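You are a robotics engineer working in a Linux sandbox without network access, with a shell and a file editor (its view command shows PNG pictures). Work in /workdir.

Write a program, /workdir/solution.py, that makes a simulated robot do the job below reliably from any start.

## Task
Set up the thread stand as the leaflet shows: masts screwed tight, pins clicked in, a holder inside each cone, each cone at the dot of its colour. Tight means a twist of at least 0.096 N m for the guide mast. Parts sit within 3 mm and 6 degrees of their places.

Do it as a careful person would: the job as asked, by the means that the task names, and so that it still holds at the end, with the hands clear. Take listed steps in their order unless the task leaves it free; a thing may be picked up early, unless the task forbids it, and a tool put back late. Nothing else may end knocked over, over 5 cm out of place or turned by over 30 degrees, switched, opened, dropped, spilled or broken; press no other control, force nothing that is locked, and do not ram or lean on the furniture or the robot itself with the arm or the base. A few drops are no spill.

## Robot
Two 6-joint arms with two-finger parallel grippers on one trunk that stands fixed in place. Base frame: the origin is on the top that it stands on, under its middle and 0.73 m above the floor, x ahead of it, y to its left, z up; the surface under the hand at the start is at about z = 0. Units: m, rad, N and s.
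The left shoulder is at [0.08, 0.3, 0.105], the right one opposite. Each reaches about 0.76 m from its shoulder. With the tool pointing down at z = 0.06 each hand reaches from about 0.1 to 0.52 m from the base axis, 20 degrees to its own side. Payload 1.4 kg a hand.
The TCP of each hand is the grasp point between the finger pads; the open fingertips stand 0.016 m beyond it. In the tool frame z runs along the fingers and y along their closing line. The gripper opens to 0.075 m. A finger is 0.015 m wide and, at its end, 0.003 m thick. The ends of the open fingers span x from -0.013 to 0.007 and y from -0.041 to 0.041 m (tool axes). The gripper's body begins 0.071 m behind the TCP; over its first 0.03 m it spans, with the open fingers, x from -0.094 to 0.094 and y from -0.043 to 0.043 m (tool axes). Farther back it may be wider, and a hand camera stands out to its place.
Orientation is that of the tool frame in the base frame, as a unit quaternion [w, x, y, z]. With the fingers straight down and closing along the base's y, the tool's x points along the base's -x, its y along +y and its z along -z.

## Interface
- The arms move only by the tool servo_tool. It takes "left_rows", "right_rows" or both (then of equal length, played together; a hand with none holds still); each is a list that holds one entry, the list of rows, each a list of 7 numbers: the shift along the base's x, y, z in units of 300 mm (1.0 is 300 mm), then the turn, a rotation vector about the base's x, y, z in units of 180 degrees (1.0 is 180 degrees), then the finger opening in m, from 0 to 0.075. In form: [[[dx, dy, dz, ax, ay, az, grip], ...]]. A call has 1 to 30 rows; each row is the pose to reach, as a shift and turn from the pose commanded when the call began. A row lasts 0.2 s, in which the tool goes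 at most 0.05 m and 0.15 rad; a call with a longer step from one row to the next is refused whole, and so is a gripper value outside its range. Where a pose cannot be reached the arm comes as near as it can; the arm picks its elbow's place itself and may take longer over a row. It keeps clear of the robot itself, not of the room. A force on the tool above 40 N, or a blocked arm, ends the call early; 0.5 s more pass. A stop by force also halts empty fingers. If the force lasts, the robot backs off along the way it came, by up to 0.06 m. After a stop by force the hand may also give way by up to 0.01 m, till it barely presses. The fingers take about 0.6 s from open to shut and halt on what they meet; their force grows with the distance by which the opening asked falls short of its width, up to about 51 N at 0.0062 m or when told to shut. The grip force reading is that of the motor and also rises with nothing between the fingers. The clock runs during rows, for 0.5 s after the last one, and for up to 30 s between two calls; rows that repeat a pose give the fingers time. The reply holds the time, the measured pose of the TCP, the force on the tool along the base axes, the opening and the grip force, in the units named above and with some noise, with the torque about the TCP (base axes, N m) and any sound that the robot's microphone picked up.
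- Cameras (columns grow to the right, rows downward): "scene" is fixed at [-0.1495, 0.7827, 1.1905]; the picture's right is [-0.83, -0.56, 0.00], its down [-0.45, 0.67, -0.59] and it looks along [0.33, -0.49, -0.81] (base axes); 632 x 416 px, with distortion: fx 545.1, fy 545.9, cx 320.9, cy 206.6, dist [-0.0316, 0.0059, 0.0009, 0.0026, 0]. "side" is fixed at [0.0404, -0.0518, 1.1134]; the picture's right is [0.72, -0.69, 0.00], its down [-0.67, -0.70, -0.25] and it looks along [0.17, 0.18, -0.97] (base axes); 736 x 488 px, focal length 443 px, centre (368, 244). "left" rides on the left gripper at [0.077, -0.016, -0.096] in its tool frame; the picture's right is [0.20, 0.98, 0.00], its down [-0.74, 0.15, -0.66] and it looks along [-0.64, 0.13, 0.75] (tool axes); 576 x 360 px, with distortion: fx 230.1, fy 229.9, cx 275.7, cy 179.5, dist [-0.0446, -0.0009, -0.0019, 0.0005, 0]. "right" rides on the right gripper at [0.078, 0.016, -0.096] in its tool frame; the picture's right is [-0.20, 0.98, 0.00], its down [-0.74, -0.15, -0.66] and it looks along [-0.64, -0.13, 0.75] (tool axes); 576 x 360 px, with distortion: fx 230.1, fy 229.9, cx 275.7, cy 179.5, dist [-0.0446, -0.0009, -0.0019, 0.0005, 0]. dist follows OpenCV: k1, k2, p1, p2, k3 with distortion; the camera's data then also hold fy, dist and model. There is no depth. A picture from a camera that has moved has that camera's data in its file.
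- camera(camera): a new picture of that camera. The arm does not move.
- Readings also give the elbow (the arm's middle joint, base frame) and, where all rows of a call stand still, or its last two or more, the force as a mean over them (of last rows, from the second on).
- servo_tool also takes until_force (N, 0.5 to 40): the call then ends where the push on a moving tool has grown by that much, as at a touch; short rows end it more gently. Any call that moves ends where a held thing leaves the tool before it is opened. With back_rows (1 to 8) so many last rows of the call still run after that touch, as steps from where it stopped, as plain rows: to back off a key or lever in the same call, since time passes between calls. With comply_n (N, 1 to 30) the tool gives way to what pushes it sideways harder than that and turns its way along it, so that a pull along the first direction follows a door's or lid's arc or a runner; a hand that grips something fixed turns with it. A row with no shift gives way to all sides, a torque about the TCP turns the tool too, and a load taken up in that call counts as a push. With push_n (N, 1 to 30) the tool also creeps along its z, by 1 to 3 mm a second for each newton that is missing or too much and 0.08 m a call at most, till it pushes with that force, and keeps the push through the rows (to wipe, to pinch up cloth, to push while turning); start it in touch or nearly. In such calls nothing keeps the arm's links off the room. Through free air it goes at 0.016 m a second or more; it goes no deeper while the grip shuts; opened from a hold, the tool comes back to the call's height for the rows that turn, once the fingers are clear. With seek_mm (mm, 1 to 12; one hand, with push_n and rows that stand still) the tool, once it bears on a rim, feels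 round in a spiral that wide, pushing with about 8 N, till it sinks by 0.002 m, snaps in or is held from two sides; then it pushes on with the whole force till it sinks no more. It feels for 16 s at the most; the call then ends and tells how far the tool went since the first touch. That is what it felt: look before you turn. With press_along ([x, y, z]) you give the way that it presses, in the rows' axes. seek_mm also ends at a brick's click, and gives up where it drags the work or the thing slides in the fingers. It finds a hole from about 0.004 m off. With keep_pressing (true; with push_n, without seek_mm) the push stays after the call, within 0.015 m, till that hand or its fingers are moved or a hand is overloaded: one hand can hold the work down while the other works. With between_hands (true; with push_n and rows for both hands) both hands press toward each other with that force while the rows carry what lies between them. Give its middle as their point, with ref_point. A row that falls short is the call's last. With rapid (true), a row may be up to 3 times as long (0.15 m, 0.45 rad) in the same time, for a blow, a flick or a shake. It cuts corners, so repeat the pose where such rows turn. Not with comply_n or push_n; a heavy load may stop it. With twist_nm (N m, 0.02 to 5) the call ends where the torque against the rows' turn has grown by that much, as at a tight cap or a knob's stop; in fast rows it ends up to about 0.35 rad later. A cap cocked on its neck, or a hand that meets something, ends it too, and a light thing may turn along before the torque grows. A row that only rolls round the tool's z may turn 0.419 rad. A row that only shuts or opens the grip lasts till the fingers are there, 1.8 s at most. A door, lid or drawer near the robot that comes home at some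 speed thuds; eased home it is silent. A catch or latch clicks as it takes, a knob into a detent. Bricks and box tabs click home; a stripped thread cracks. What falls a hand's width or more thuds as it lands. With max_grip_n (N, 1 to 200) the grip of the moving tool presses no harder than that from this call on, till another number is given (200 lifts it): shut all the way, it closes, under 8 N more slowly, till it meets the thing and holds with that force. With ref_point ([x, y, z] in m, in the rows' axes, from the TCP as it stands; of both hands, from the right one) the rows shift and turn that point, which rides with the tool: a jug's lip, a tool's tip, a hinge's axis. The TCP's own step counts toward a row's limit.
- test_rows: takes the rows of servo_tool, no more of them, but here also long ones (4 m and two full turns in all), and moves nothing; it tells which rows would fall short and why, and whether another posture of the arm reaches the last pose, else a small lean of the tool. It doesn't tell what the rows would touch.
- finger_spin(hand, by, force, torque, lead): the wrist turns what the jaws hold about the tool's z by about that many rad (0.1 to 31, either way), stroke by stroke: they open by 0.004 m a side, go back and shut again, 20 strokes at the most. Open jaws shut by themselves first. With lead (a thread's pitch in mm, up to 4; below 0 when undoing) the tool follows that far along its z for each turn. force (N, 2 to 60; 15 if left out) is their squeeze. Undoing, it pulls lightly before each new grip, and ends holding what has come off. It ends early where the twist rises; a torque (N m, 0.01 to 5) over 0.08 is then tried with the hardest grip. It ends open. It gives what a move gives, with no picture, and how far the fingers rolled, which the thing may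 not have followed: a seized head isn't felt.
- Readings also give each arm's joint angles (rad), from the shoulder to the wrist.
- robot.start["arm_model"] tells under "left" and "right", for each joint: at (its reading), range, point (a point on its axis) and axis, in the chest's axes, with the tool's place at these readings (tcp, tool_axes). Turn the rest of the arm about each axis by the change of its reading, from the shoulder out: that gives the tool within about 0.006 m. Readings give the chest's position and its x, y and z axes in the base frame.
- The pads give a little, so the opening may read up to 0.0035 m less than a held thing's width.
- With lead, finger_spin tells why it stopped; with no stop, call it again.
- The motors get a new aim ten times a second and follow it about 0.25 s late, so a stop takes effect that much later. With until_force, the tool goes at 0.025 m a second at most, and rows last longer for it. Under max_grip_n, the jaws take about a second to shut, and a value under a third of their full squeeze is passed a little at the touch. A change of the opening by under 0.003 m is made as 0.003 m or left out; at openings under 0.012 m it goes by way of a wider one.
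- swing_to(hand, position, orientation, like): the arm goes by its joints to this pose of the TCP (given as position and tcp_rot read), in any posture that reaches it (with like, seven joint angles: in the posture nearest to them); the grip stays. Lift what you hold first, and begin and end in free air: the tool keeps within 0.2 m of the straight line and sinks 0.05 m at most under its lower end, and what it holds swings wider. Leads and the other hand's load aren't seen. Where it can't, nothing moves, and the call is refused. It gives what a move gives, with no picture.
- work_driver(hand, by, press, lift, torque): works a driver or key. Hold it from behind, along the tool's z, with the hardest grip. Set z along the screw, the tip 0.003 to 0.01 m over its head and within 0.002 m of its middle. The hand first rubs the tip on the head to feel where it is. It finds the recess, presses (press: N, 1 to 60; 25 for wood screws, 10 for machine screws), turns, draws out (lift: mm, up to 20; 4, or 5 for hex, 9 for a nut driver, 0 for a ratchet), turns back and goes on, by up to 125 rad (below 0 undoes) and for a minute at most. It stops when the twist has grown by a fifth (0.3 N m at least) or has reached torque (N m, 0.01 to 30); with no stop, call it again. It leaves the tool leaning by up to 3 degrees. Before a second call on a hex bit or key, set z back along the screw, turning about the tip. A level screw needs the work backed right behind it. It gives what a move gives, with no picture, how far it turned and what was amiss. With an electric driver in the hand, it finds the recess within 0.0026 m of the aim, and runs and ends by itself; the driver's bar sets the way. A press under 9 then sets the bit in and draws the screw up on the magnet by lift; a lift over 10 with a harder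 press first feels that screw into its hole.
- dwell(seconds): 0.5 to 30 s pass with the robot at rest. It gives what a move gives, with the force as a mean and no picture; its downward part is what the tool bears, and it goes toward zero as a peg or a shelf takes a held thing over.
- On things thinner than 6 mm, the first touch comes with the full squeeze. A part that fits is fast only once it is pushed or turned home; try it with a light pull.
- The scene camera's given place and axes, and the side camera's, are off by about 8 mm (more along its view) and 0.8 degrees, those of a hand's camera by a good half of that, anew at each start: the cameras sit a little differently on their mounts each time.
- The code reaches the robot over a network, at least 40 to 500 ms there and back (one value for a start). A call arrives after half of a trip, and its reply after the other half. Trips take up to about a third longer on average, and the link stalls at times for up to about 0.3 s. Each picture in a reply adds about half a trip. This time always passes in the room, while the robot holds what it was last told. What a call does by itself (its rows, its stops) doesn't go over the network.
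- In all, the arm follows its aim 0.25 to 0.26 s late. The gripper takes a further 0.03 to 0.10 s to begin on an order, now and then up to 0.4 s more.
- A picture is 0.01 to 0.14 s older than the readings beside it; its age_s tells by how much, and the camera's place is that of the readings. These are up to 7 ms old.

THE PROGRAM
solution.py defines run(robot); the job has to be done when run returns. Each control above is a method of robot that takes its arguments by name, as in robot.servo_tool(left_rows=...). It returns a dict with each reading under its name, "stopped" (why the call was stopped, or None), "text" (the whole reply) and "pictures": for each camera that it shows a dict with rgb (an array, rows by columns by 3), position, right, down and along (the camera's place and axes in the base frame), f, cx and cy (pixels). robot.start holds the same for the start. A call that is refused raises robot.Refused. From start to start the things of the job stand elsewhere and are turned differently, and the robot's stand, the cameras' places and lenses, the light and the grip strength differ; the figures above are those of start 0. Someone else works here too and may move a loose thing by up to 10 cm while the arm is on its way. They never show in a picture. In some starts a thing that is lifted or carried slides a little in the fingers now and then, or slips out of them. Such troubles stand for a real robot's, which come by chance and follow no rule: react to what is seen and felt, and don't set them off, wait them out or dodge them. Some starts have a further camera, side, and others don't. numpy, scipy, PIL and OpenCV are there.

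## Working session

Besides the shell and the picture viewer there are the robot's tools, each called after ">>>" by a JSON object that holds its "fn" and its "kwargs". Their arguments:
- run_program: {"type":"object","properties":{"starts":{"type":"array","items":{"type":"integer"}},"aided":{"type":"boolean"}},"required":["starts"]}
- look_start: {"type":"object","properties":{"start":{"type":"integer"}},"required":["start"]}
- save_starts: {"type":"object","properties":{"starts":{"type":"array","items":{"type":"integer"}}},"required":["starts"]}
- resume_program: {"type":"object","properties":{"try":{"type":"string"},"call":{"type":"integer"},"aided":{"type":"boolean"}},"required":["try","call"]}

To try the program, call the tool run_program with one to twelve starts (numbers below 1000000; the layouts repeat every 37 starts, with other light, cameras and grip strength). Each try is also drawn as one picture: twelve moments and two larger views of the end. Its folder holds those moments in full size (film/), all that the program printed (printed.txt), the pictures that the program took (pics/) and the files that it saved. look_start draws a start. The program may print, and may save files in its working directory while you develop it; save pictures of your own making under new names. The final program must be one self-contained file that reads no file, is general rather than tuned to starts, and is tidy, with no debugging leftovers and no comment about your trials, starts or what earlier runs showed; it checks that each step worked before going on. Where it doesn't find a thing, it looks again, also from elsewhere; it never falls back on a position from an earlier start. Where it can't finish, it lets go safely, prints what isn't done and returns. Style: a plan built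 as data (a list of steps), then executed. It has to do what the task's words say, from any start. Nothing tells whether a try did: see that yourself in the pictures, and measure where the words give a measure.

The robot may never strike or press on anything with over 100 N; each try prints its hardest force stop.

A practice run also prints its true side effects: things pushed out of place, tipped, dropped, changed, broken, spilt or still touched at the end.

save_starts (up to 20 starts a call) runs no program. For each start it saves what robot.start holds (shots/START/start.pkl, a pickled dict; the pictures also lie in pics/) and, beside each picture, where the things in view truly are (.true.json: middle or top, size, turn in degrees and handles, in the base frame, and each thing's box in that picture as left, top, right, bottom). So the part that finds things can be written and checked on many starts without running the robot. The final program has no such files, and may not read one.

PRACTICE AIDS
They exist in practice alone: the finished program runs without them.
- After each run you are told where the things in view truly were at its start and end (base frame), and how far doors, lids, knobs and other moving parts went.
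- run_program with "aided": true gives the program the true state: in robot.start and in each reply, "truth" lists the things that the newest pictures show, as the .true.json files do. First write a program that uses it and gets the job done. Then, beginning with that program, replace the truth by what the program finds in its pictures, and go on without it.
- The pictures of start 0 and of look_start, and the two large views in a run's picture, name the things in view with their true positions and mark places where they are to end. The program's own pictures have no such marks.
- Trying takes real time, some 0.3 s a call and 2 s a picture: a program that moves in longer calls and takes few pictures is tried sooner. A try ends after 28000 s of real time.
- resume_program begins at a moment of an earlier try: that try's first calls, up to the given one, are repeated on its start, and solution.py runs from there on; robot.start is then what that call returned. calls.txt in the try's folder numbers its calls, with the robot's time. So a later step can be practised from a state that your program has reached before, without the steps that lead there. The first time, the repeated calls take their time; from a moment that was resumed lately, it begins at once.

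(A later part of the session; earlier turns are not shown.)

```bash
cd /workdir && cat src/g_arm.py src/h_grasp.py
```

```text
# ---------------------------------------------------------------- moving an arm

FRICTION_LAG = np.array([5, 12, 14, 12, 10, 11]) * 1e-3
STIFFNESS = np.array([80, 80, 80, 10, 10, 5])
ROW_SHIFT, ROW_TURN = 0.045, 0.14


def blend(start, end, parts):
    """Poses at these parts of the straight way from start to end."""
    return nudge(start, twist(start, end) * np.asarray(parts)[:, None])


class Arm:
    """One arm, moved in terms of where its hand truly is."""

    def __init__(self, robot, hand, eyes):
        self.robot, self.hand, self.eyes, self.locator = robot, hand, eyes, eyes.locator
        self.stance = Stance(posture(hand, read_pose(robot.start, hand)), np.zeros(6))
        self.aim, self.aim_known = self.stance.q, False
        self.lags, self.lags_seen = np.tile(FRICTION_LAG, (2, 1)), np.zeros((2, 6))
        self.grip, self.bias, self.load_at = OPEN, np.zeros(6), 0 * Z
        self.rest, self.held, self.in_hand = self.stance.q, None, None
        self.way_out, self.clear_level, self.width, self.heard_click = None, None, OPEN, False
        self.mishaps = []
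        self.read(robot.start)

    @property
    def joints(self):
        return self.locator.true_joints(self.hand, self.stance)

    @property
    def tool(self):
        return self.tool_at(self.joints)

    def tool_at(self, joints):
        return self.locator.base(self.hand) @ forward(self.hand, joints)

    def solve(self, tools):
        return posture(self.hand, inverse(self.locator.base(self.hand)) @ tools)

    def counted(self, joints):
        """What the motors count in these postures."""
        return joints - self.locator.joint_error(self.hand, Stance(joints, np.zeros(6), self.stance.load))

    def room(self, joints):
        """How far postures are from the limits, both truly and as the motors count."""
        return np.minimum(joint_room(joints), joint_room(self.counted(joints)))

    def lag(self, heading):
        """By how much each joint trails its aim when it goes that way."""
        return heading * np.where(heading > 0, *self.lags)

    def learn_lag(self, travelled):
        """Note how far the joints that have just moved freely were left behind."""
        behind = (self.aim - self.bias - self.stance.q) * np.sign(travelled)
        telling = (np.outer([1, -1], travelled) > 0.012) & (abs(behind - FRICTION_LAG) < 0.018)
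        self.lags_seen += telling
        self.lags += telling * (behind - self.lags) / np.minimum(self.lags_seen + 2, 10)

    def take(self, part, in_hand):
        """Note what the hand holds, and its pose in the tool's frame."""
        self.held, self.in_hand, self.width = part, in_hand, self.stance.opening
        self.stance.load, self.load_at = (part.shape.mass, carry(in_hand, part.shape.middle)) if part else (0.0, 0 * Z)

    def has_hold(self):
        return self.stance.opening > self.held.shape.frusta[:, 2].min() * 0.8

    def check_hold(self):
        """Bring the pose of what is held up to date. A tapered part that slides lets the fingers close further."""
        part = self.held
        if not part:
            return
        if "left the tool" in self.reply["text"]:
            self.hold(4)
        if self.has_hold() and part.shape in (HOLDER, CONE):
            slide = part.shape.level_of(self.stance.opening) - part.shape.level_of(self.width)
            if slide > 2 * MM:
                self.take(part, self.in_hand @ frame(-slide * Z))
        part.pose = self.tool @ self.in_hand
        if not self.has_hold():
            raise Trouble(f"the {part.shape.name} has slipped out of the fingers")

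    def read(self, reply):
        self.reply = reply
        self.heard_click |= any("heard" in line and ("snap" in line or "click" in line) for line in reply["text"].splitlines())
        self.stance.opening = reply[self.hand + "_grip_width"]
        self.note(read_pose(reply, self.hand))
        return reply

    def note(self, pose):
        """Take in the tool's pose as the motors count it."""
        q = posture(self.hand, pose)
        pull = (self.aim - self.bias if self.aim_known else 2 * q - self.stance.q) - q
        self.stance.q, self.stance.heading = q, np.where(abs(pull) > 0.003, np.sign(pull), self.stance.heading)
        if not self.aim_known:
            self.aim = q + self.bias + self.lag(self.stance.heading)

    def send(self, aims, grip=None, **options):
        """Command these joint angles as rows, as many calls as it takes."""
        self.grip = self.grip if grip is None else float(np.clip(grip, 0, OPEN))
        poses, stride = [forward(self.hand, self.aim)], 3 if options.get("rapid") else 1
        for pose in forward(self.hand, aims):
            step = twist(poses[-1], pose)
            count = int(max(length(step[:3]) / ROW_SHIFT, length(step[3:]) / ROW_TURN) / stride) + 1
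            poses.extend(blend(poses[-1], pose, np.arange(1, count + 1) / count))
        for first in range(0, len(poses) - 1, 30):
            part = np.array(poses[first + 1:first + 31])
            rows = np.c_[twist(poses[first], part) / ([0.3] * 3 + [np.pi] * 3), np.full(len(part), self.grip)]
            try:
                reply = self.robot.servo_tool(**{self.hand + "_rows": [rows.tolist()]}, **options)
            except self.robot.Refused as refusal:
                raise Trouble(f"the {self.hand} arm refused a move: {refusal}") from None
            self.aim = posture(self.hand, part[-1])
            short = bool(reply["stopped"]) or "out of reach" in reply["text"]
            if short or {"push_n", "comply_n"} & set(options):
                self.aim_known = False
            self.read(reply)
            if short:
                break
        return self.reply

    def hold(self, rows, grip=None, **options):
        return self.send(np.tile(self.aim, (rows, 1)), grip, **options)

    def anchor(self):
        """Command the present pose outright, so that it is known what later rows start from."""
        if self.aim_known:
            return
        pose = forward(self.hand, self.aim)
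        *xyz, w = Rotation.from_matrix(pose[:3, :3]).as_quat().tolist()
        try:
            reply = self.robot.swing_to(hand=self.hand, position=pose[:3, 3].tolist(), orientation=[w, *xyz],
                                        like=list(self.reply[self.hand + "_joint angles"]))
        except self.robot.Refused:
            return
        self.aim_known = not reply["stopped"]
        self.read(reply)

    def strain(self, joints, force, point):
        """How far the soft joints have to be led for a point of the hand to exert a force."""
        frames = self.locator.links(self.hand, joints)
        levers = joint_twists(frames, carry(frames[..., 6, :, :], point))[..., :3, :]
        return (np.asarray(force, float)[..., None] * levers).sum(-2) / STIFFNESS

    def follow(self, path, rest=0, free=False, force=0 * Z, point=0 * Z, **options):
        """Go through true postures, a row each, while point pushes with force.

        Each joint is led by the lag that friction gives it and by what the load bends it.
        rest: rows of standing still at the end. free: nothing is touched on the way.
        """
        if not joint_room(np.asarray(path)).min() > -0.6:
            raise Trouble(f"the {self.hand} hand cannot reach that far")
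        here, heading = self.joints, self.stance.heading
        lead, aims = np.clip(self.aim - self.bias - self.stance.q, -1.8 * FRICTION_LAG, 1.8 * FRICTION_LAG), []
        for joints in path:
            going = abs(joints - here) > 0.0015
            way = np.where(going, np.sign(joints - here), heading)
            lead = np.where(going, self.lag(way), lead)
            here, heading = np.where(going, joints, here), way
            stance = Stance(joints - self.locator.joint_error(self.hand, self.stance), heading, self.stance.load)
            aims.append(joints - self.locator.joint_error(self.hand, stance) + lead)
        bias = self.strain(path, Z * 9.81 * self.stance.load, self.load_at) + self.strain(path, force, point)
        aims = np.clip(aims + bias, LOWEST, HIGHEST)
        start, self.bias = self.stance.q, bias[-1]
        reply = self.send(np.r_[aims, np.tile(aims[-1], (rest, 1))], **options)
        if free and self.aim_known:
            self.learn_lag(self.stance.q - start)
        return reply

    def glide(self, goal, pace=0.012, **options):
        """Take the hand straight to a pose, by pace metres a row."""
        step = twist(self.tool, goal)
        count = int(max(length(step[:3]) / pace, length(step[3:]) / 0.08)) + 1
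        path = self.solve(blend(self.tool, goal, np.arange(1, count + 1) / count))
        if joint_room(path).min() < -0.1:
            raise Trouble(f"the {self.hand} hand cannot reach that far")
        return self.follow(path, **options)

    def miss(self, goal, point):
        """By how much a point of the hand is off its goal; a tilt counts as 3 cm a radian."""
        shift = (carry(self.tool, point) - carry(goal, point)) * [1, 1, 0.6]
        return np.hypot(length(shift), 0.03 * length(twist(self.tool, goal)[3:]))

    def settle(self, goal, tolerance, point=np.zeros(3), tries=6):
        """Nudge the joints until a point of the hand is within tolerance of its place at goal."""
        for _ in range(tries):
            if self.miss(goal, point) < tolerance:
                break
            frames = self.locator.links(self.hand, self.joints)
            levers = joint_twists(frames, carry(frames[6], point)) * np.c_[[1, 1, 0.6, 0.03, 0.03, 0.03]]
            wanted = levers @ (self.solve(goal) - self.joints)
            options = []
            for chosen in itertools.product((0, 1), repeat=6):
                step = np.linalg.lstsq(np.r_[levers * chosen, 0.01 * np.eye(6)], np.r_[wanted, np.zeros(6)], rcond=None)[0]
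                jerk = length(levers.T) * chosen * np.where(step * self.stance.heading > 0, 0.002, 0.003)
                if any(chosen):
                    options.append((length(levers @ step - wanted) ** 2 + jerk @ jerk, step.tolist()))
            step = np.array(min(options)[1])
            behind = (self.aim - self.bias - self.stance.q) * np.sign(step)
            lead = np.where(behind > 0.6 * abs(self.lag(np.sign(step))), behind * np.sign(step), self.lag(np.sign(step)))
            self.send([np.where(abs(step) > 1e-4, self.stance.q + self.bias + step + lead, self.aim)] * 2)
        return self.miss(goal, point)


# ---------------------------------------------------------------- choosing grasps

PAD = np.array([-2.5, 0, 4]) * MM
LIFT = 0.014


class Handling:
    """How a kind of part is held.

    Its grips are the tool's poses in the part's frame: the pads' middle at a level and an offset
    along x, drawn back by shallow, and the tool leant from the part's axis about its closing line.
    The part may be spun about its axis in any of them. capture: from how far off it finds its seat.
    play: how far it commonly lies off in the fingers: across and along itself, and pivoted between the pads.
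    """

    def __init__(self, levels, leans, opening, squeeze, capture, play, retreat, shallows=(0,), offsets=(0,), spins=24):
        level, lean, shallow, offset = (lattice(levels, leans, shallows, offsets) * [MM, np.pi / 180, MM, MM]).T
        self.grips = grip_pose(level, lean, offset) @ frame(-np.outer(shallow, Z))
        self.costs = 60 * shallow + 3 * abs(offset) + 8 * abs(level - level[0]) + (lean < -0.1) * (1.2 if len(offsets) == 1 and capture < 1.5 else 0.1)
        self.spins = turn(2, np.arange(spins) * 2 * np.pi / spins)
        self.opening, self.squeeze, self.capture, self.retreat = opening * MM, squeeze, capture * MM, np.array(retreat) * MM
        self.play = np.array([play[0], 0.4, play[1], play[2], 12]) * MM

    def way_out(self, grips):
        """The hand's move out of each grip: its retreat, or straight back if it comes from the part's side."""
        return frame(np.where(grips[..., 2, 2:3] > -0.5, -Z * max(length(self.retreat), 0.038), self.retreat))


def grip_pose(level, lean, offset=0.0):
    return frame(np.multiply.outer(level, Z) + np.multiply.outer(offset, X)) @ turn(1, np.pi - lean) @ frame(-PAD)


def leans(*upright):
    """Leans for a standing part, and those for a lying one."""
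    return [*upright, *(way * lean for lean in (66, 78, 92, 106, 120, 134) for way in (1, -1))]


HANDLING = {
    MAST: Handling([90, 72], leans(0, 10, 18, 26, 34, 42, 50, 58), 38, 200, 1.15, (1.2, 0.3, 20), [-28, 0, -12], (0, 7, 11)),
    PIN: Handling([50], leans(0, 8, 16, 24, 32, 40, 47, 54, 60), 30, 200, 1.1, (1.2, 0.3, 20), [0, 0, -38], (0, 10, 14)),
    HOLDER: Handling([17, 20], leans(0, 10, 20, 30, 38, 45, 58, -10, -20, -30, -55), 44, 200, 2.0, (1.0, 1.0, 25), [0, 0, -32], (0, 4, 7)),
    CONE: Handling([60, 48], leans(0, 10, 18, 26, 34, 42, 50, 58, -15, -30, -42, -54), 60, 35, 3.0, (1.0, 1.0, 20), [0, 0, -48], (0, 8)),
    BAR: Handling([4], range(-40, 41, 8), 40, 200, 1.0, (0.7, 1.2, 25), [0, 0, -28], (5,), (0, 34, -34, 66, -66), 2),
}


def fits_round(hand, shape, grips, opening):
    """Whether the open hand is clear of the part itself in each grip."""
    spheres = hand_spheres(hand, opening)
    gaps = Obstacles(shape.rods(), [box(frame(Z), -X, X)]).distance(carry(grips, spheres[:, :3])) - spheres[:, 3]
    return gaps.min(1) > 2 * MM


@dataclass
class Leg:
    """One arm takes a part with this grip and lets it go at the first of these places that will do, or else anywhere."""
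    arm: Arm
    grip: np.ndarray
    places: list


class Planner:
    """Finds the grasps, and the places to hand over or turn a part, that bring it to its seat."""

    def __init__(self, world, finder):
        self.world, self.finder, self.locator, self.chance = world, finder, world.locator, finder.chance

    def room(self, arm, part):
        return Room(arm, self.world.obstacles(arm.hand, (part,), parked=True), HANDLING[part.shape].opening)

    def costs(self, room, shape, place, grips, tries=99, care=1.0):
        """What it costs to take or leave a part at a place, by grip and spin; infinite if it can't be done.

        tries: how many spins of each grip are looked into. care scales the margins.
        Postures in which something has gone wrong cost more.
        """
        arm, handling = room.arm, HANDLING[shape]
        tools = place.now(self.locator) @ handling.spins @ grips[:, None]
        postures = arm.solve(np.stack([tools, tools @ handling.way_out(grips[:, None]), moved(tools, Z * (place.mouth + LIFT))], 2))
        lowest = carry(tools, [[0.086, 0, -0.11], [-0.08, 0, -0.07]])[..., 2].min(2)
        reach = np.where(lowest > 0.018, joint_room(postures).min(2), -1)
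        reach[reach > 0] = arm.room(postures[reach > 0]).min(1)
        tilt = np.arccos(np.clip(-tools[..., 2, 2], -1, 1))
        costs = np.where(reach > 0.045 * care, 0.015 / np.maximum(reach, 0.01) + 0.4 * tilt ** 2, np.inf)
        for mishap in arm.mishaps:
            costs += 0.6 * np.exp(-(length((np.nan_to_num(postures) - mishap) * JOINT_SWEEP).min(2) / 0.05) ** 2)
        costs[costs.argsort(1).argsort(1) >= tries] = np.inf
        open_ones = np.isfinite(costs)
        gaps = room.clearance(postures[open_ones].reshape(-1, 6)).reshape(-1, 3).min(1)
        costs[open_ones] += np.where(gaps > 3 * MM * care, 0.002 / np.maximum(gaps - 2 * MM, MM), np.inf)
        return costs

    def free_spots(self, part, count, size):
        """Some spots with size of free room on the mat or the table, most of them within reach of both arms."""
        locator = self.locator
        cells = carry(locator.mat, lattice(np.arange(-0.3, 0.16, 0.015), span(0.48, 0.015), [-MAT_TOP]))
        away = np.array([length((cells - arm_root(hand))[:, :2]) for hand in HANDS])
        ground = cells[:, None] + np.r_[[0 * Z], circle(6) / 2, circle(14)] * (size + 0.012)
        floors = locator.floor(ground)
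        gaps = self.world.obstacles(None, (part,), parked=True).distance(ground + Z * (floors[..., None] + 8 * MM))
        free = (np.ptp(floors, axis=1) == 0) & (floors[:, 0] < PLATE_TOP) & (gaps.min(1) > 9 * MM)
        odds = free * (away.min(0) > 0.17) * (away.min(0) < 0.42) * (1e-9 + (1 + 12 * part.upright * (away.max(0) < 0.47)))
        if not part.upright:
            odds *= np.exp(-length(cells - part.middle) / 0.25)
        return cells[self.chance.choice(len(cells), min(count, np.count_nonzero(odds)), False, (odds + 1e-30) / (odds + 1e-30).sum())]

    def free_seats(self, shape):
        """The holes or studs in which a rod may wait."""
        return [seat for seat in SEATS[shape] if shape in RODS and all(part.seat is not seat for part in self.world.parts)]

    def standing(self, part, count):
        return [Place(pose) for pose in self.finder.rested(part.shape, self.free_spots(part, count, part.shape.radius(0)), np.eye(4))]

    def tipped(self, shape, place):
        """Places on the rim of its foot from which a part drops into a standing one."""
        attitudes = turn(2, np.arange(6) * np.pi / 3) @ turn(1, 0.5 * np.arctan2(shape.radius(0), shape.height / 2))
        return [Place(pose) for pose in self.finder.rested(shape, place.pose[:3, 3], attitudes)]

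    def lying(self, part, count, lift):
        """Places for a part on its side, let go from lift higher up to leave room for the fingertips."""
        spots = self.free_spots(part, count, part.shape.height / 2)
        return [Place(moved(pose, Z * lift)) for heading in np.arange(8) * np.pi / 4 for pose in self.finder.laid(part.shape, spots, heading)]

    def stopovers(self, part, goal):
        """Yield more and more places where the part may wait on its way, each with the pose in which it comes to rest."""
        yield [(seat, seat) for seat in self.free_seats(part.shape) if seat is not goal]
        if part.shape in (HOLDER, CONE):
            standing = self.standing(part, 24)
            yield [(place, place) for place in standing]
            if not part.upright:
                yield [(tipped, place) for place in standing[:8] for tipped in self.tipped(part.shape, place)]
        if not part.upright and part.shape is not BAR:
            yield [(Place(moved(place.pose, Z * 3 * MM * (part.shape in RODS))), place) for place in self.lying(part, 6, 0)]

    def resting_places(self, part):
        """Yield lists of places off the plate where a part can be let go, the better kinds first."""
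        if part.shape is BAR:
            yield [part.origin]
            return
        standing = self.standing(part, 12)
        if part.shape not in RODS:
            yield standing
            yield [tipped for place in standing[:5] for tipped in self.tipped(part.shape, place)]
        yield self.lying(part, 5, 3 * MM)
        yield self.lying(part, 10, 8 * MM)
        yield standing

    def place_for(self, arm, wanted):
        """Where the part that a hand holds can be set down: at the first wanted place that will do, or else on free ground.

        Gives the place, and the part's pose in the hand spun to suit it.
        """
        part, room = arm.held, self.room(arm, arm.held)
        for places in itertools.chain([[place] for place in wanted], self.resting_places(part)):
            costs = np.array([self.costs(room, part.shape, place, inverse(arm.in_hand)[None], care=0.4)[0] for place in places])
            if np.isfinite(costs).any():
                place, spin = np.unravel_index(costs.argmin(), costs.shape)
                return places[place], arm.in_hand @ inverse(HANDLING[part.shape].spins[spin])
        raise Trouble(f"the {part.shape.name} cannot be set down as it is held")

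    def fetching(self, part):
        """A leg that only gets a part out of a tight spot, gripped anywhere, at any lean and even askew."""
        shape, handling, arms = part.shape, HANDLING[part.shape], list(self.world.arms.values())
        level, offset, lean, shallow = self.chance.uniform([0.3, -1, -2.6, 0], [0.75, 1, 2.6, 1], (500, 4)).T
        skew, shallow = self.chance.normal(0, 0.6, 500), shallow * np.clip(18 * MM - 0.7 * shape.radius(0), 7 * MM, 14 * MM)
        grips = grip_pose(level * shape.height, lean, 0.13 * offset * (shape is BAR))
        grips = grips @ frame(PAD) @ turn(2, skew) @ frame(-PAD - np.outer(shallow, Z))
        usable = fits_round(arms[0].hand, shape, grips, handling.opening)
        grips, extra = grips[usable], (2 * skew ** 2 + 60 * shallow + abs(level - 0.55) + abs(offset) * (shape is BAR))[usable]
        costs = np.array([self.costs(self.room(arm, part), shape, Place(part.pose, part.mouth), grips, 6, 0.7) for arm in arms])
        if np.isinf(costs.min()):
            raise Trouble(f"no grasp reaches the {shape.name}")
        arm, grip, spin = np.unravel_index((costs + extra[:, None]).argmin(), costs.shape)
        return Leg(arms[arm], handling.spins[spin] @ grips[grip], [])

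    def first_leg(self, part, goal):
        """The first leg of the cheapest way to the goal."""
        shape, handling, arms = part.shape, HANDLING[part.shape], list(self.world.arms.values())
        rooms = [self.room(arm, part) for arm in arms]
        usable = fits_round(arms[0].hand, shape, handling.grips, handling.opening)
        grips, extra = handling.grips[usable], handling.costs[usable]

        @functools.cache
        def table(place, tries=2):
            return np.array([self.costs(room, shape, place, grips, tries) for room in rooms])

        first = table(Place(part.pose, part.mouth), 99)
        if np.isinf(first.min()):
            return self.fetching(part)
        places, leaving, taking = [goal], [table(goal, 99).min(2)], [np.inf + extra + np.zeros((2, 1))]
        for more in itertools.chain([[]], self.stopovers(part, goal)):
            places += [place for place, _ in more]
            leaving += [table(place).min(2) + 0.5 * place.on_plate for place, _ in more]
            taking += [table(settled).min(2) for _, settled in more]
            legs = (np.array(taking) + np.array(leaving)[:, None] + extra).min((2, 3)) + 1
            onward = dijkstra(np.where(np.isinf(legs), 0, legs), indices=0)
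            totals = first.min(2) + extra + np.array(leaving) + 1 + onward[:, None, None]
            if totals.min() < 2.8 + 1.8 * (len(places) > 1) + 1.2 * (not part.upright):
                break
        if np.isinf(totals.min()):
            return self.fetching(part)
        place, arm, grip = np.unravel_index(totals.argmin(), totals.shape)
        return Leg(arms[arm], handling.spins[first[arm, grip].argmin()] @ grips[grip], [places[place]])

    def screwing(self, mast):
        """The arm and its tool poses, in the mast's frame, for the longest stroke that tightens the mast."""
        angles, offers = np.arange(0, -4 * np.pi, -np.pi / 18), []
        retreat = frame(HANDLING[MAST].retreat)
        for arm in self.world.arms.values():
            room = self.room(arm, mast)
            for level, lean in lattice([0.091, 0.1], np.radians([0, 6, 12, 20, 28])):
                grips = turn(2, angles) @ grip_pose(level, lean)
                postures = arm.solve(mast.seat.now(self.locator) @ np.stack([grips[:36], grips[:36] @ retreat]))
                good = arm.room(np.nan_to_num(postures)) > 0.05
                good[good] = room.clearance(postures[good]) > 6 * MM
                good, entry = np.tile(good, 2)
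                smooth = np.tile(abs(postures[0] - np.roll(postures[0], 1, 0)).max(1) < 0.4, 2)
                for first in np.flatnonzero(good[:36]):
                    count = 1 + np.argmin(np.r_[(good & smooth)[first + 1:first + 19], False])
                    doors = np.flatnonzero(entry[first:first + count])
                    if count > 4 and len(doors):
                        offers.append((count * (1 - 1.2 * lean), arm, grips[first:first + count], doors[0]))
        if not offers:
            raise Trouble("no hand can turn the mast")
        return max(offers, key=lambda offer: offer[0])[1:]
```

```bash
cd /workdir && cat src/k_skills.py src/l_job.py
```

```text
# ---------------------------------------------------------------- handling the parts

TIGHT = 0.13
# A part is home within HOME of its seat's level, and is led BEARING below that.
HOME, BEARING = 3.7 * MM, 4 * MM
# A dab comes down by DAB and aims PRESS below the rim; each joint has a run of RUN_UP at least.
DAB, PRESS, RUN_UP = 13.5 * MM, 5 * MM, 0.014
# Shifts and turns: none, straight up, those that keep a part level, and the most by which an arm is led astray.
NIL, UP, FLAT = np.zeros(6), np.eye(6)[2], np.array([1, 1, 0, 0, 0, 1])
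MOST_STRAY = np.array([0.007, 0.007, 0.004, 0.035, 0.035, 0.035])


class Fitter(Stock):
    """Picks parts up, seats them and fastens them."""

    def __init__(self, robot):
        super().__init__(robot)
        self.planner = Planner(self.world, self.finder)

    def open(self, arm, opening):
        if abs(arm.grip - opening) > MM or abs(arm.stance.opening - opening) > 4 * MM:
            arm.hold(1, opening)

    def close(self, arm, width, squeeze, askew=0.0):
        arm.hold(2, 0, max_grip_n=squeeze)
        if not max(3 * MM, width - 6 * MM) < arm.stance.opening < width + 4 * MM + 0.02 * askew:
            raise Trouble("the fingers did not close on the part")

    def watch(self, arm, part, views):
        """Correct the pose of the part that the hand is going for."""
        views.append(self.look(arm))
        if not (part.seat and part.shape in RODS):
            self.finder.fit(views, part, 1.5 * MM)
            good, in_sight, _ = support(views[-1:], part.signs, part.colour, part.pose[None], 2)[:, 0]
            if in_sight > 60 and good < 0.25 * in_sight:
                part.sureness = 0
        if min(other.sureness for other in self.world.parts) == 0:
            raise Trouble("something is no longer where it was")

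    def pick(self, arm, part, grip, views):
        handling = HANDLING[part.shape]
        self.open(arm, handling.opening)
        self.travel(arm, arm.solve(part.pose @ grip @ handling.way_out(grip)))
        self.watch(arm, part, views)
        arm.way_out = handling.way_out(grip)
        arm.glide(part.pose @ grip, 0.008, rest=1)
        self.watch(arm, part, views)
        if arm.settle(part.pose @ grip, 1.5 * MM, PAD, 3) > 8 * MM:
            raise Trouble(f"the hand does not get to the {part.shape.name}")
        if part.shape in RODS and part.lying:
            under = carry(part.pose, carry(grip, PAD) * Z)[2] - part.shape.radius(0) - 2 * MM
            arm.glide(moved(arm.tool, Z * min(under - carry(arm.tool, FINGERTIP[1:4] * [1, 0, 1])[:, 2].min(), 0)), 3 * MM)
        self.close(arm, 2 * part.shape.radius(carry(grip, PAD)[2]), handling.squeeze, abs(grip[0 if part.shape is BAR else 2, 1]))
        arm.take(part, centred(part.shape, inverse(arm.tool) @ part.pose))
        arm.way_out, arm.clear_level = None, arm.tool[2, 3] + part.mouth + LIFT
        part.seat, part.mouth, part.fastened, part.propped = None, 0, False, False
        self.withdraw(arm)

    def holding(self, arm, place, offsets):
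        """The tool's poses that hold the part off a place by these shifts, or by shifts and turns."""
        return (moved if np.shape(offsets)[-1] == 3 else nudge)(place.now(self.locator), offsets) @ inverse(arm.in_hand)

    def off(self, arm, place):
        """The shift and turn by which the part that a hand holds is off a place."""
        return twist(place.now(self.locator), arm.tool @ arm.in_hand)

    def offset(self, arm, place):
        return self.off(arm, place)[:3]

    def best_offset(self, arm, place, offsets, wanted):
        """Of the offsets from a place that are wanted most, a near one that leaves the arm room."""
        postures = arm.solve(self.holding(arm, place, offsets))
        gaps = np.where(arm.room(postures) > 0.03, self.room(arm).gaps(np.nan_to_num(postures))[:, 0], -1)
        return offsets[np.argmax(wanted + 300 * np.minimum(gaps, 6 * MM) - 3 * length(offsets - self.offset(arm, place)))]

    def touch_off(self, arm, seat):
        """Feel how far a rod sticks out of the fingers, on the plate beside its seat."""
        middle, above = seat.now(self.locator)[:3, 3], Z * (seat.mouth + LIFT)
        level = Z * (PLATE_TOP - middle[2])
        spots = circle(12) * (arm.held.shape.radius(0) + 9 * MM) + level + 6 * MM * Z
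        spot = self.best_offset(arm, seat, spots, within(self.locator.plate, PLATE_HALF, middle + spots, -0.01)) * [1, 1, 0]
        arm.glide(self.holding(arm, seat, spot + above))
        arm.glide(self.holding(arm, seat, spot + level - 6 * MM * Z), 0.008)
        arm.take(arm.held, arm.in_hand @ frame(Z * (level - self.offset(arm, seat))))
        arm.glide(self.holding(arm, seat, spot + above))
        arm.check_hold()

    def show_foot(self, arm, seat):
        """Hold a rod where its foot shows against a plain ground: a mast's over the mat, a pin's over the plate."""
        locator, foot = self.locator, TELLTALES[arm.held.shape][0]
        offsets = lattice(span(0.042, 0.007), span(0.042, 0.007), [seat.mouth + LIFT])
        tools = self.holding(arm, seat, offsets)
        eyes = (tools @ locator.mount(arm.hand))[:, None, :3, 3]
        halo = np.concatenate([circle(8) * (foot.radius(0) + 3 * MM) + Z * z for z in (-4 * MM, 0, foot.height)])
        sights = carry(tools @ arm.in_hand, halo) - eyes
        ground = eyes + sights * (PLATE_TOP - eyes[..., 2:]) / sights[..., 2:]
        plain = within(locator.plate, PLATE_HALF, ground)
        if arm.held.shape is MAST:
            plain = ~plain
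        else:
            plain &= length(ground[:, :, None] - carry(locator.plate, np.r_[HOLES, DOTS, STUDS])).min(2) > 8 * MM
        arm.glide(self.holding(arm, seat, self.best_offset(arm, seat, offsets, 2 * plain.mean(1))))

    def regard(self, arm, felt=False):
        """See how the part lies in the fingers. felt: how far it sticks out of them is known by touch."""
        view = copy.copy(self.look(arm))
        view.depth = view.depth_to_held
        seen = pose_in_hand(view, arm.tool, arm.held, arm.in_hand, self.chance)
        slide = carry(inverse(seen), PAD) - carry(inverse(arm.in_hand), PAD)
        arm.take(arm.held, seen @ frame(Z * slide * felt))

    def put(self, arm, wanted):
        """Bring the part that the hand holds down on one of these places, or else on free ground. Gives the place."""
        part, (place, in_hand) = arm.held, self.planner.place_for(arm, wanted)
        arm.take(part, in_hand)
        above = Z * (place.mouth + LIFT)
        self.travel(arm, arm.solve(self.holding(arm, place, above)))
        arm.clear_level, arm.heard_click = self.holding(arm, place, above)[2, 3], False
        if place.mouth:
            self.peck(arm, place)
        else:
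            self.regard(arm)
            self.lower(arm, place, NIL)
        if part.shape is BAR and place.on_plate:
            self.regard(arm)
            ends = BAR.rods()[0, :6].reshape(2, 3)
            if length(carry(inverse(place.now(self.locator)) @ arm.tool @ arm.in_hand, ends) - ends).max() > 8 * MM:
                raise Trouble("the guide bar is not down on both pegs")
        return place

    def lower(self, arm, place, aside):
        """Take the part down step by step for as long as it follows, most gently at first."""
        goal = first = self.offset(arm, place)[2]
        for step in itertools.chain([4 * MM] * 2, itertools.repeat(9 * MM)):
            goal = max(goal - step, -BEARING)
            arm.glide(self.holding(arm, place, aside * (1 + max(goal, 0) / max(first, MM)) / 2 + goal * UP), step / 2.2)
            arm.check_hold()
            if goal == -BEARING or self.offset(arm, place)[2] - goal > step + MM:
                return

    def dab(self, arm, seat, aim):
        """Lift the part and bring it slowly down to this shift and turn from its seat; gives where it got to.

        Each joint comes from the same side every time, so that friction leaves the same miss.
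        """
        here = self.off(arm, seat)
        way = np.r_[[here + UP * max(aim[2] + DAB - here[2], 0)], aim + np.outer(np.linspace(DAB, 0, 9), UP)]
        lifted, *descent = arm.solve(self.holding(arm, seat, way))
        turns = descent[-1] - descent[0]
        run_up = np.where(abs(turns) > 0.004, np.sign(turns), [1, 1, 1, 1, -1, 1]) * np.maximum(RUN_UP - abs(turns), 0)
        arm.follow([lifted, *(descent[0] - np.outer([1, 1, 0.5], run_up)), *descent], rest=1)
        arm.check_hold()
        return self.off(arm, seat)

    def take_aim(self, arm, seat, stray, scale):
        """See how the part is held, and learn from dabs in the air how far the arm has to be led astray to hit its mark."""
        if arm.held.shape in RODS:
            self.touch_off(arm, seat)
            self.show_foot(arm, seat)
        self.regard(arm, arm.held.shape in RODS)
        hover = UP * (seat.mouth + 5 * MM)
        arm.glide(self.holding(arm, seat, UP * (seat.mouth + LIFT)))
        for gain in (1, 0.6, 0.5):
            miss = self.dab(arm, seat, hover + stray) - hover
            stray = np.clip(stray - gain * miss, -MOST_STRAY, MOST_STRAY)
            if gain < 1 and length(miss * scale) < MM:
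                break
        return stray - UP * max(stray[2], 0) / 2

    def peck(self, arm, seat):
        """Dab the part's foot where its seat most likely is, until it is home.

        A part that goes over a long pin may catch at more than one level; at each the search begins anew.
        """
        shape, capture = arm.held.shape, HANDLING[arm.held.shape].capture
        scale = np.array([1, 1, 0, 0, 0, STUDS[1, 1] * (shape is BAR)])
        steps, yaws = span(np.clip(4.5 * capture, 6 * MM, 9 * MM), MM / 3), span(0.03 * (shape is BAR), 0.003)
        grid = lattice(steps, steps, [0], [0], [0], yaws)
        likely = (1 + (length(grid * scale) ** 2 + (grid[:, :3] @ arm.tool[:3, 1]) ** 2) / (1.3 * capture) ** 2) ** -2
        odds, stray = likely, NIL
        for count in (7, 9, 11) if capture < 1.5 * MM else (5, 4):
            odds, level, stray = odds ** 0.7 * likely ** 0.3, seat.mouth, self.take_aim(arm, seat, stray, scale)
            for _ in range(count):
                aim = grid[gaussian_filter(odds.reshape(len(steps), len(steps), -1), 0.75 * (1 + capture / MM)).argmax()]
                here = self.dab(arm, seat, aim + stray + UP * (level - PRESS))
                landed = here * FLAT
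                stray = np.clip(stray - 0.35 * (landed - aim), -MOST_STRAY, MOST_STRAY)
                odds = odds * (1 - 0.85 / (1 + (length((grid - landed) * scale) / capture) ** 6))
                if abs(here[2] - level) < 1.5 * MM:
                    continue
                self.lower(arm, seat, landed + stray * (1 - UP))
                here = self.off(arm, seat)
                astray = length(here[:2]) > capture + 6 * MM or shape is MAST and here[2] < -0.7 * FASTENING_TRAVEL
                if here[2] < level - 8 * MM and astray:
                    break
                if here[2] < HOME:
                    return
                odds = likely if here[2] < min(level - 4 * MM, seat.mouth - 0.016) else odds
                level = here[2] if here[2] < seat.mouth - 0.016 else max(here[2], seat.mouth - 3 * MM)
            arm.glide(moved(arm.tool, Z * (seat.mouth + LIFT - self.offset(arm, seat)[2])), 0.008)
        raise Trouble(f"the {shape.name} does not find its seat")

    def click(self, arm):
        """Press the pin that stands in its hole until it snaps in; tells whether it did."""
        for force in (6, 10, 14, 18, 23, 28):
            if not arm.heard_click:
                arm.follow(arm.solve(moved(arm.tool, -2 * MM * Z))[None], 1, force=-force * Z, point=arm.in_hand[:3, 3])
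        return arm.heard_click

    def release(self, arm, place, sunk=0.0):
        part, handling = arm.held, HANDLING[arm.held.shape]
        arm.glide(arm.tool)
        part.pose = moved(place.now(self.locator), -sunk * Z if place.on_plate else self.offset(arm, place) * [1, 1, 0])
        if part.upright and not place.on_plate and part.shape is not BAR:
            part.pose = self.finder.rested(part.shape, part.middle, np.eye(4))
        part.mouth, part.fallen = place.mouth + sunk, part.shape in RODS
        if place.on_plate:
            part.seat, part.local = place, inverse(self.locator.plate) @ part.pose
        arm.way_out = handling.way_out(inverse(arm.in_hand))
        arm.take(None, None)
        arm.hold(1, handling.opening)
        self.withdraw(arm)

    def let_go(self, arm):
        """Set down what the hand holds: on free ground, or failing that on whatever is under it."""
        with contextlib.suppress(Trouble):
            self.release(arm, self.put(arm, []))
        if arm.held and arm.has_hold():
            place = Place(self.finder.rested(arm.held.shape, arm.held.middle, frame(0 * Z, arm.held.pose[:3, :3])))
            self.lower(arm, place, NIL)
            self.release(arm, place)

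    def screw(self, mast):
        """Turn the mast that stands on its stud, stroke by stroke, until it resists with more than TIGHT.

        The fingers slip on it before the thread can come to harm.
        """
        arm, grips, door = self.planner.screwing(mast)
        handling = HANDLING[MAST]

        def stroke(grips, **options):
            reply = arm.follow(arm.solve(mast.seat.now(self.locator) @ grips), rapid=True, **options)
            if reply["stopped"]:
                raise Trouble("the hand is stopped at the mast")
            return reply[arm.hand + "_moment"][2]

        self.open(arm, handling.opening)
        self.travel(arm, arm.solve(mast.seat.now(self.locator) @ grips[door] @ frame(handling.retreat)))
        self.look(arm)
        arm.way_out = frame(handling.retreat)
        arm.glide(mast.seat.now(self.locator) @ grips[door], 0.01)
        stroke(grips[door::-1])
        self.look(arm)
        idle, turned, resisted = stroke(grips), 0, 0
        while resisted < 2 and turned < 9:
            stroke(grips[::-1])
            self.close(arm, 2 * MAST.radius(0.09), 40 if turned < 5.6 else 200)
            torque = stroke(grips, force=-1.5 * Z, point=PAD) - idle
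            resisted = resisted + 1 if torque > TIGHT else 0
            turned += (len(grips) - 1) / 36
            arm.glide(arm.tool)
            arm.hold(1, handling.opening)
        stroke(grips[door:][::-1])
        self.withdraw(arm)
        self.locator.loosen_plate(MM, 0.005)
        if resisted < 2:
            raise Trouble("the mast does not get tight")
        mast.local, mast.fastened = moved(mast.seat.pose, -FASTENING_TRAVEL * Z), True


def pose_in_hand(view, tool, part, in_hand, chance):
    """The pose of a held part in a picture: as a rule within its play, at times slid or pivoted well beyond."""
    shape, signs, play = part.shape, TELLTALES[part.shape], HANDLING[part.shape].play
    firmness = max(2, support([view], signs, part.colour, (tool @ in_hand)[None])[1, 0] / 30)
    along = in_hand[:3, 0 if shape is BAR else 2]
    ways = np.r_[np.c_[[np.cross(Y, along), Y, along], np.zeros((3, 3))], np.c_[np.zeros((2, 3)), [Y, np.cross(Y, along)]]]

    def moves(steps):
        return tool @ nudge(frame(PAD), steps @ ways) @ frame(-PAD) @ in_hand

    starts = [(np.zeros(5), play), (np.zeros(5), play * [2.5, 1, 2.5, 3, 1])]
    if shape in RODS:
        scan = lattice([0], span(MM, MM), span(9 * MM, MM), span(0.3, 0.012), [0])
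        good, in_sight, _ = support([view], signs, part.colour, moves(scan), 1.5)
        starts.append((scan[np.argmax(good - 0.25 * in_sight - firmness * np.log1p((scan / play) ** 2).sum(1))], play))
    fits = [best_pose([view], signs, part.colour, lambda steps: moves(start + steps), spreads, chance, firmness)
            for start, spreads in starts]
    handicaps = (0.1 * abs(fits[0][1]) + 2 * firmness) * np.arange(len(fits))
    return inverse(tool) @ fits[np.argmax([merit for _, merit in fits] - handicaps)][0]


def centred(shape, in_hand):
    """The pose that a part takes between the fingers when they close on it."""
    axis = in_hand[:3, 2]
    facing = in_hand[:3, 1] * np.sign(in_hand[1, 1]) if shape is BAR else unit(Y - axis * axis[1])
    in_hand = nudge(frame(PAD), np.r_[0 * Z, np.cross(facing, Y)]) @ frame(-PAD) @ in_hand
    return moved(in_hand, -Y * in_hand[1, 3])


# ---------------------------------------------------------------- the job

ATTEMPTS, PASSES = 8, 2


class Job(Fitter):
    def __init__(self, robot):
        super().__init__(robot)
        self.order = {}

    def seat(self, shape, rank):
        """Seats are filled from the far side toward the supply, so that the near ones can serve for handing over."""
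        if shape not in self.order:
            supply = np.mean([part.middle for part in self.parts(shape)] or [0 * Z], 0)
            self.order[shape] = sorted(SEATS[shape], key=lambda seat: -length(seat.now(self.locator)[:3, 3] - supply))
        return self.order[shape][rank]

    def in_place(self, shape, seat):
        return any(part.seat is seat and part.fastened and part.sureness for part in self.parts(shape))

    def borne(self, shape, seat):
        """Whether what a part goes on is in its place."""
        if shape is BAR:
            return all(self.in_place(MAST, stud) for stud in SEATS[MAST])
        under = {HOLDER: PIN, CONE: HOLDER}.get(shape)
        return not under or self.in_place(under, SEATS[under][SEATS[shape].index(seat)])

    def choose(self, shape, seat, attempt):
        colour = self.eyes.dot_colours[SEATS[CONE].index(seat)] if shape is CONE else None
        if [shape, colour] in self.given_up and attempt % 3 == 1:
            self.given_up.remove([shape, colour])
            self.take_stock()
        parts = [part for part in self.parts(shape, colour) if not part.fastened or part.seat is seat]
        begun = [part for part in parts if part.seat is seat or any(arm.held is part for arm in self.arms.values())]
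        if not parts:
            raise Trouble(f"no {shape.name} for this seat is found")
        parts.sort(key=lambda part: (not part.seat, length(part.middle - seat.now(self.locator)[:3, 3])))
        return (begun or parts[attempt // 2 % len(parts):])[0]

    def take_up(self, part, seat):
        """Pick a part up for the next leg of its way to a seat."""
        views, arms = [], self.arms.values()
        if not part.mouth:
            with contextlib.suppress(Trouble):
                arms = [self.planner.first_leg(part, seat).arm]
            views = self.inspect(part, arms)
            if not views:
                raise Trouble(f"the {part.shape.name} is no longer where it was")
        leg = self.planner.first_leg(part, seat)
        self.pick(leg.arm, part, leg.grip, views)
        return leg

    def bring(self, part, seat, afresh):
        """Take a part to its seat, by way of other places if need be. Gives the arm that holds it there.

        afresh: if it is still held from an earlier attempt, it is set down and gripped anew.
        """
        for _ in range(5):
            held = [Leg(arm, None, [] if afresh else [seat]) for arm in self.arms.values() if arm.held is part]
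            leg = held[0] if held else self.take_up(part, seat)
            place = self.put(leg.arm, leg.places and leg.places + self.planner.free_seats(part.shape))
            if place is seat:
                return leg.arm
            self.release(leg.arm, place)
        raise Trouble(f"the {part.shape.name} gets no nearer to its seat")

    def install(self, attempt, shape, rank):
        seat = self.seat(shape, rank)
        if self.in_place(shape, seat):
            return
        if not self.borne(shape, seat):
            raise Trouble(f"what the {shape.name} goes on is not in its place")
        part = self.choose(shape, seat, attempt)
        if not (shape is MAST and part.seat is seat):
            arm = self.bring(part, seat, shape in (HOLDER, CONE) or attempt % 3 == 2)
            clicked = shape is PIN and self.click(arm)
            self.release(arm, seat, FASTENING_TRAVEL * clicked)
            self.look(arm)
            if shape is PIN and not clicked:
                raise Trouble("the pin does not click")
        if shape is MAST:
            self.screw(part)
        part.fastened = True
        if not part.sureness:
            raise Trouble(f"the {shape.name} does not show in its seat")

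    def recover(self):
        """Get the hands out of tight places, and bring what is known up to date."""
        for arm in self.arms.values():
            if arm.held and not arm.has_hold():
                part = arm.held
                arm.take(None, None)
                self.lose(part)
            if not arm.held and arm.stance.opening < 0.028:
                arm.hold(1, 0.04)
            self.withdraw(arm)
        if not any(arm.held for arm in self.arms.values()):
            self.take_stock()

    def find_things(self, attempt):
        if not self.world.mat_known:
            self.raise_hands()
            self.get_bearings()
            self.survey()

    def look_over(self, attempt):
        """See that the cones and the bar are still in their places."""
        seated = [part for part in self.parts(CONE) + self.parts(BAR) if part.seat]
        if seated:
            targets = np.array([part.middle for part in seated])[:, None]
            list(self.tour(self.arms.values(), targets, np.ones(len(targets)), 0.26, 3))
        self.take_stock()

    def clear_hands(self, attempt):
        for arm in self.arms.values():
            self.park(arm)

    def carry_out(self, step):
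        for attempt in range(ATTEMPTS):
            try:
                if self.world.mat_known:
                    self.recover()
                step.action(self, attempt, *step.details)
                return True
            except Trouble as trouble:
                print(f"{step.words}: {trouble}")
                if self.errand:
                    arm, joints = self.errand
                    arm.mishaps, self.errand = arm.mishaps[-7:] + [joints], None
        for arm in self.arms.values():
            if arm.held:
                with contextlib.suppress(Trouble):
                    self.let_go(arm)
        return False

    def work_through(self, plan):
        """Carry out the steps in their order. Gives those that are not done."""
        undone = []
        for number, step in enumerate(plan):
            if not self.carry_out(step):
                undone.append(step)
                if step.vital:
                    return undone + plan[number + 1:]
        return [step for step in plan if step in undone or step.details and not self.in_place(step.details[0], self.seat(*step.details))]


@dataclass
class Step:
    """vital: no later step can be done without it."""
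    words: str
    action: object
    details: tuple = ()
    vital: bool = False


PLAN = [Step("find the base plate and the parts", Job.find_things, vital=True),
        *(Step(f"{words} ({rank + 1} of {len(SEATS[shape])})", Job.install, (shape, rank))
          for shape, words in ((MAST, "screw a mast tight"), (PIN, "click a pin in"), (HOLDER, "put a holder on its pin"),
                               (CONE, "put a cone at its dot"), (BAR, "put the guide bar on the masts"))
          for rank in range(len(SEATS[shape]))),
        Step("look the stand over", Job.look_over),
        Step("take the hands clear", Job.clear_hands)]


def run(robot):
    job = Job(robot)
    for _ in range(PASSES):
        undone = job.work_through(PLAN)
        if not undone:
            break
    print("Not done: " + "; ".join(step.words for step in undone) if undone else "The thread stand is set up.")
```

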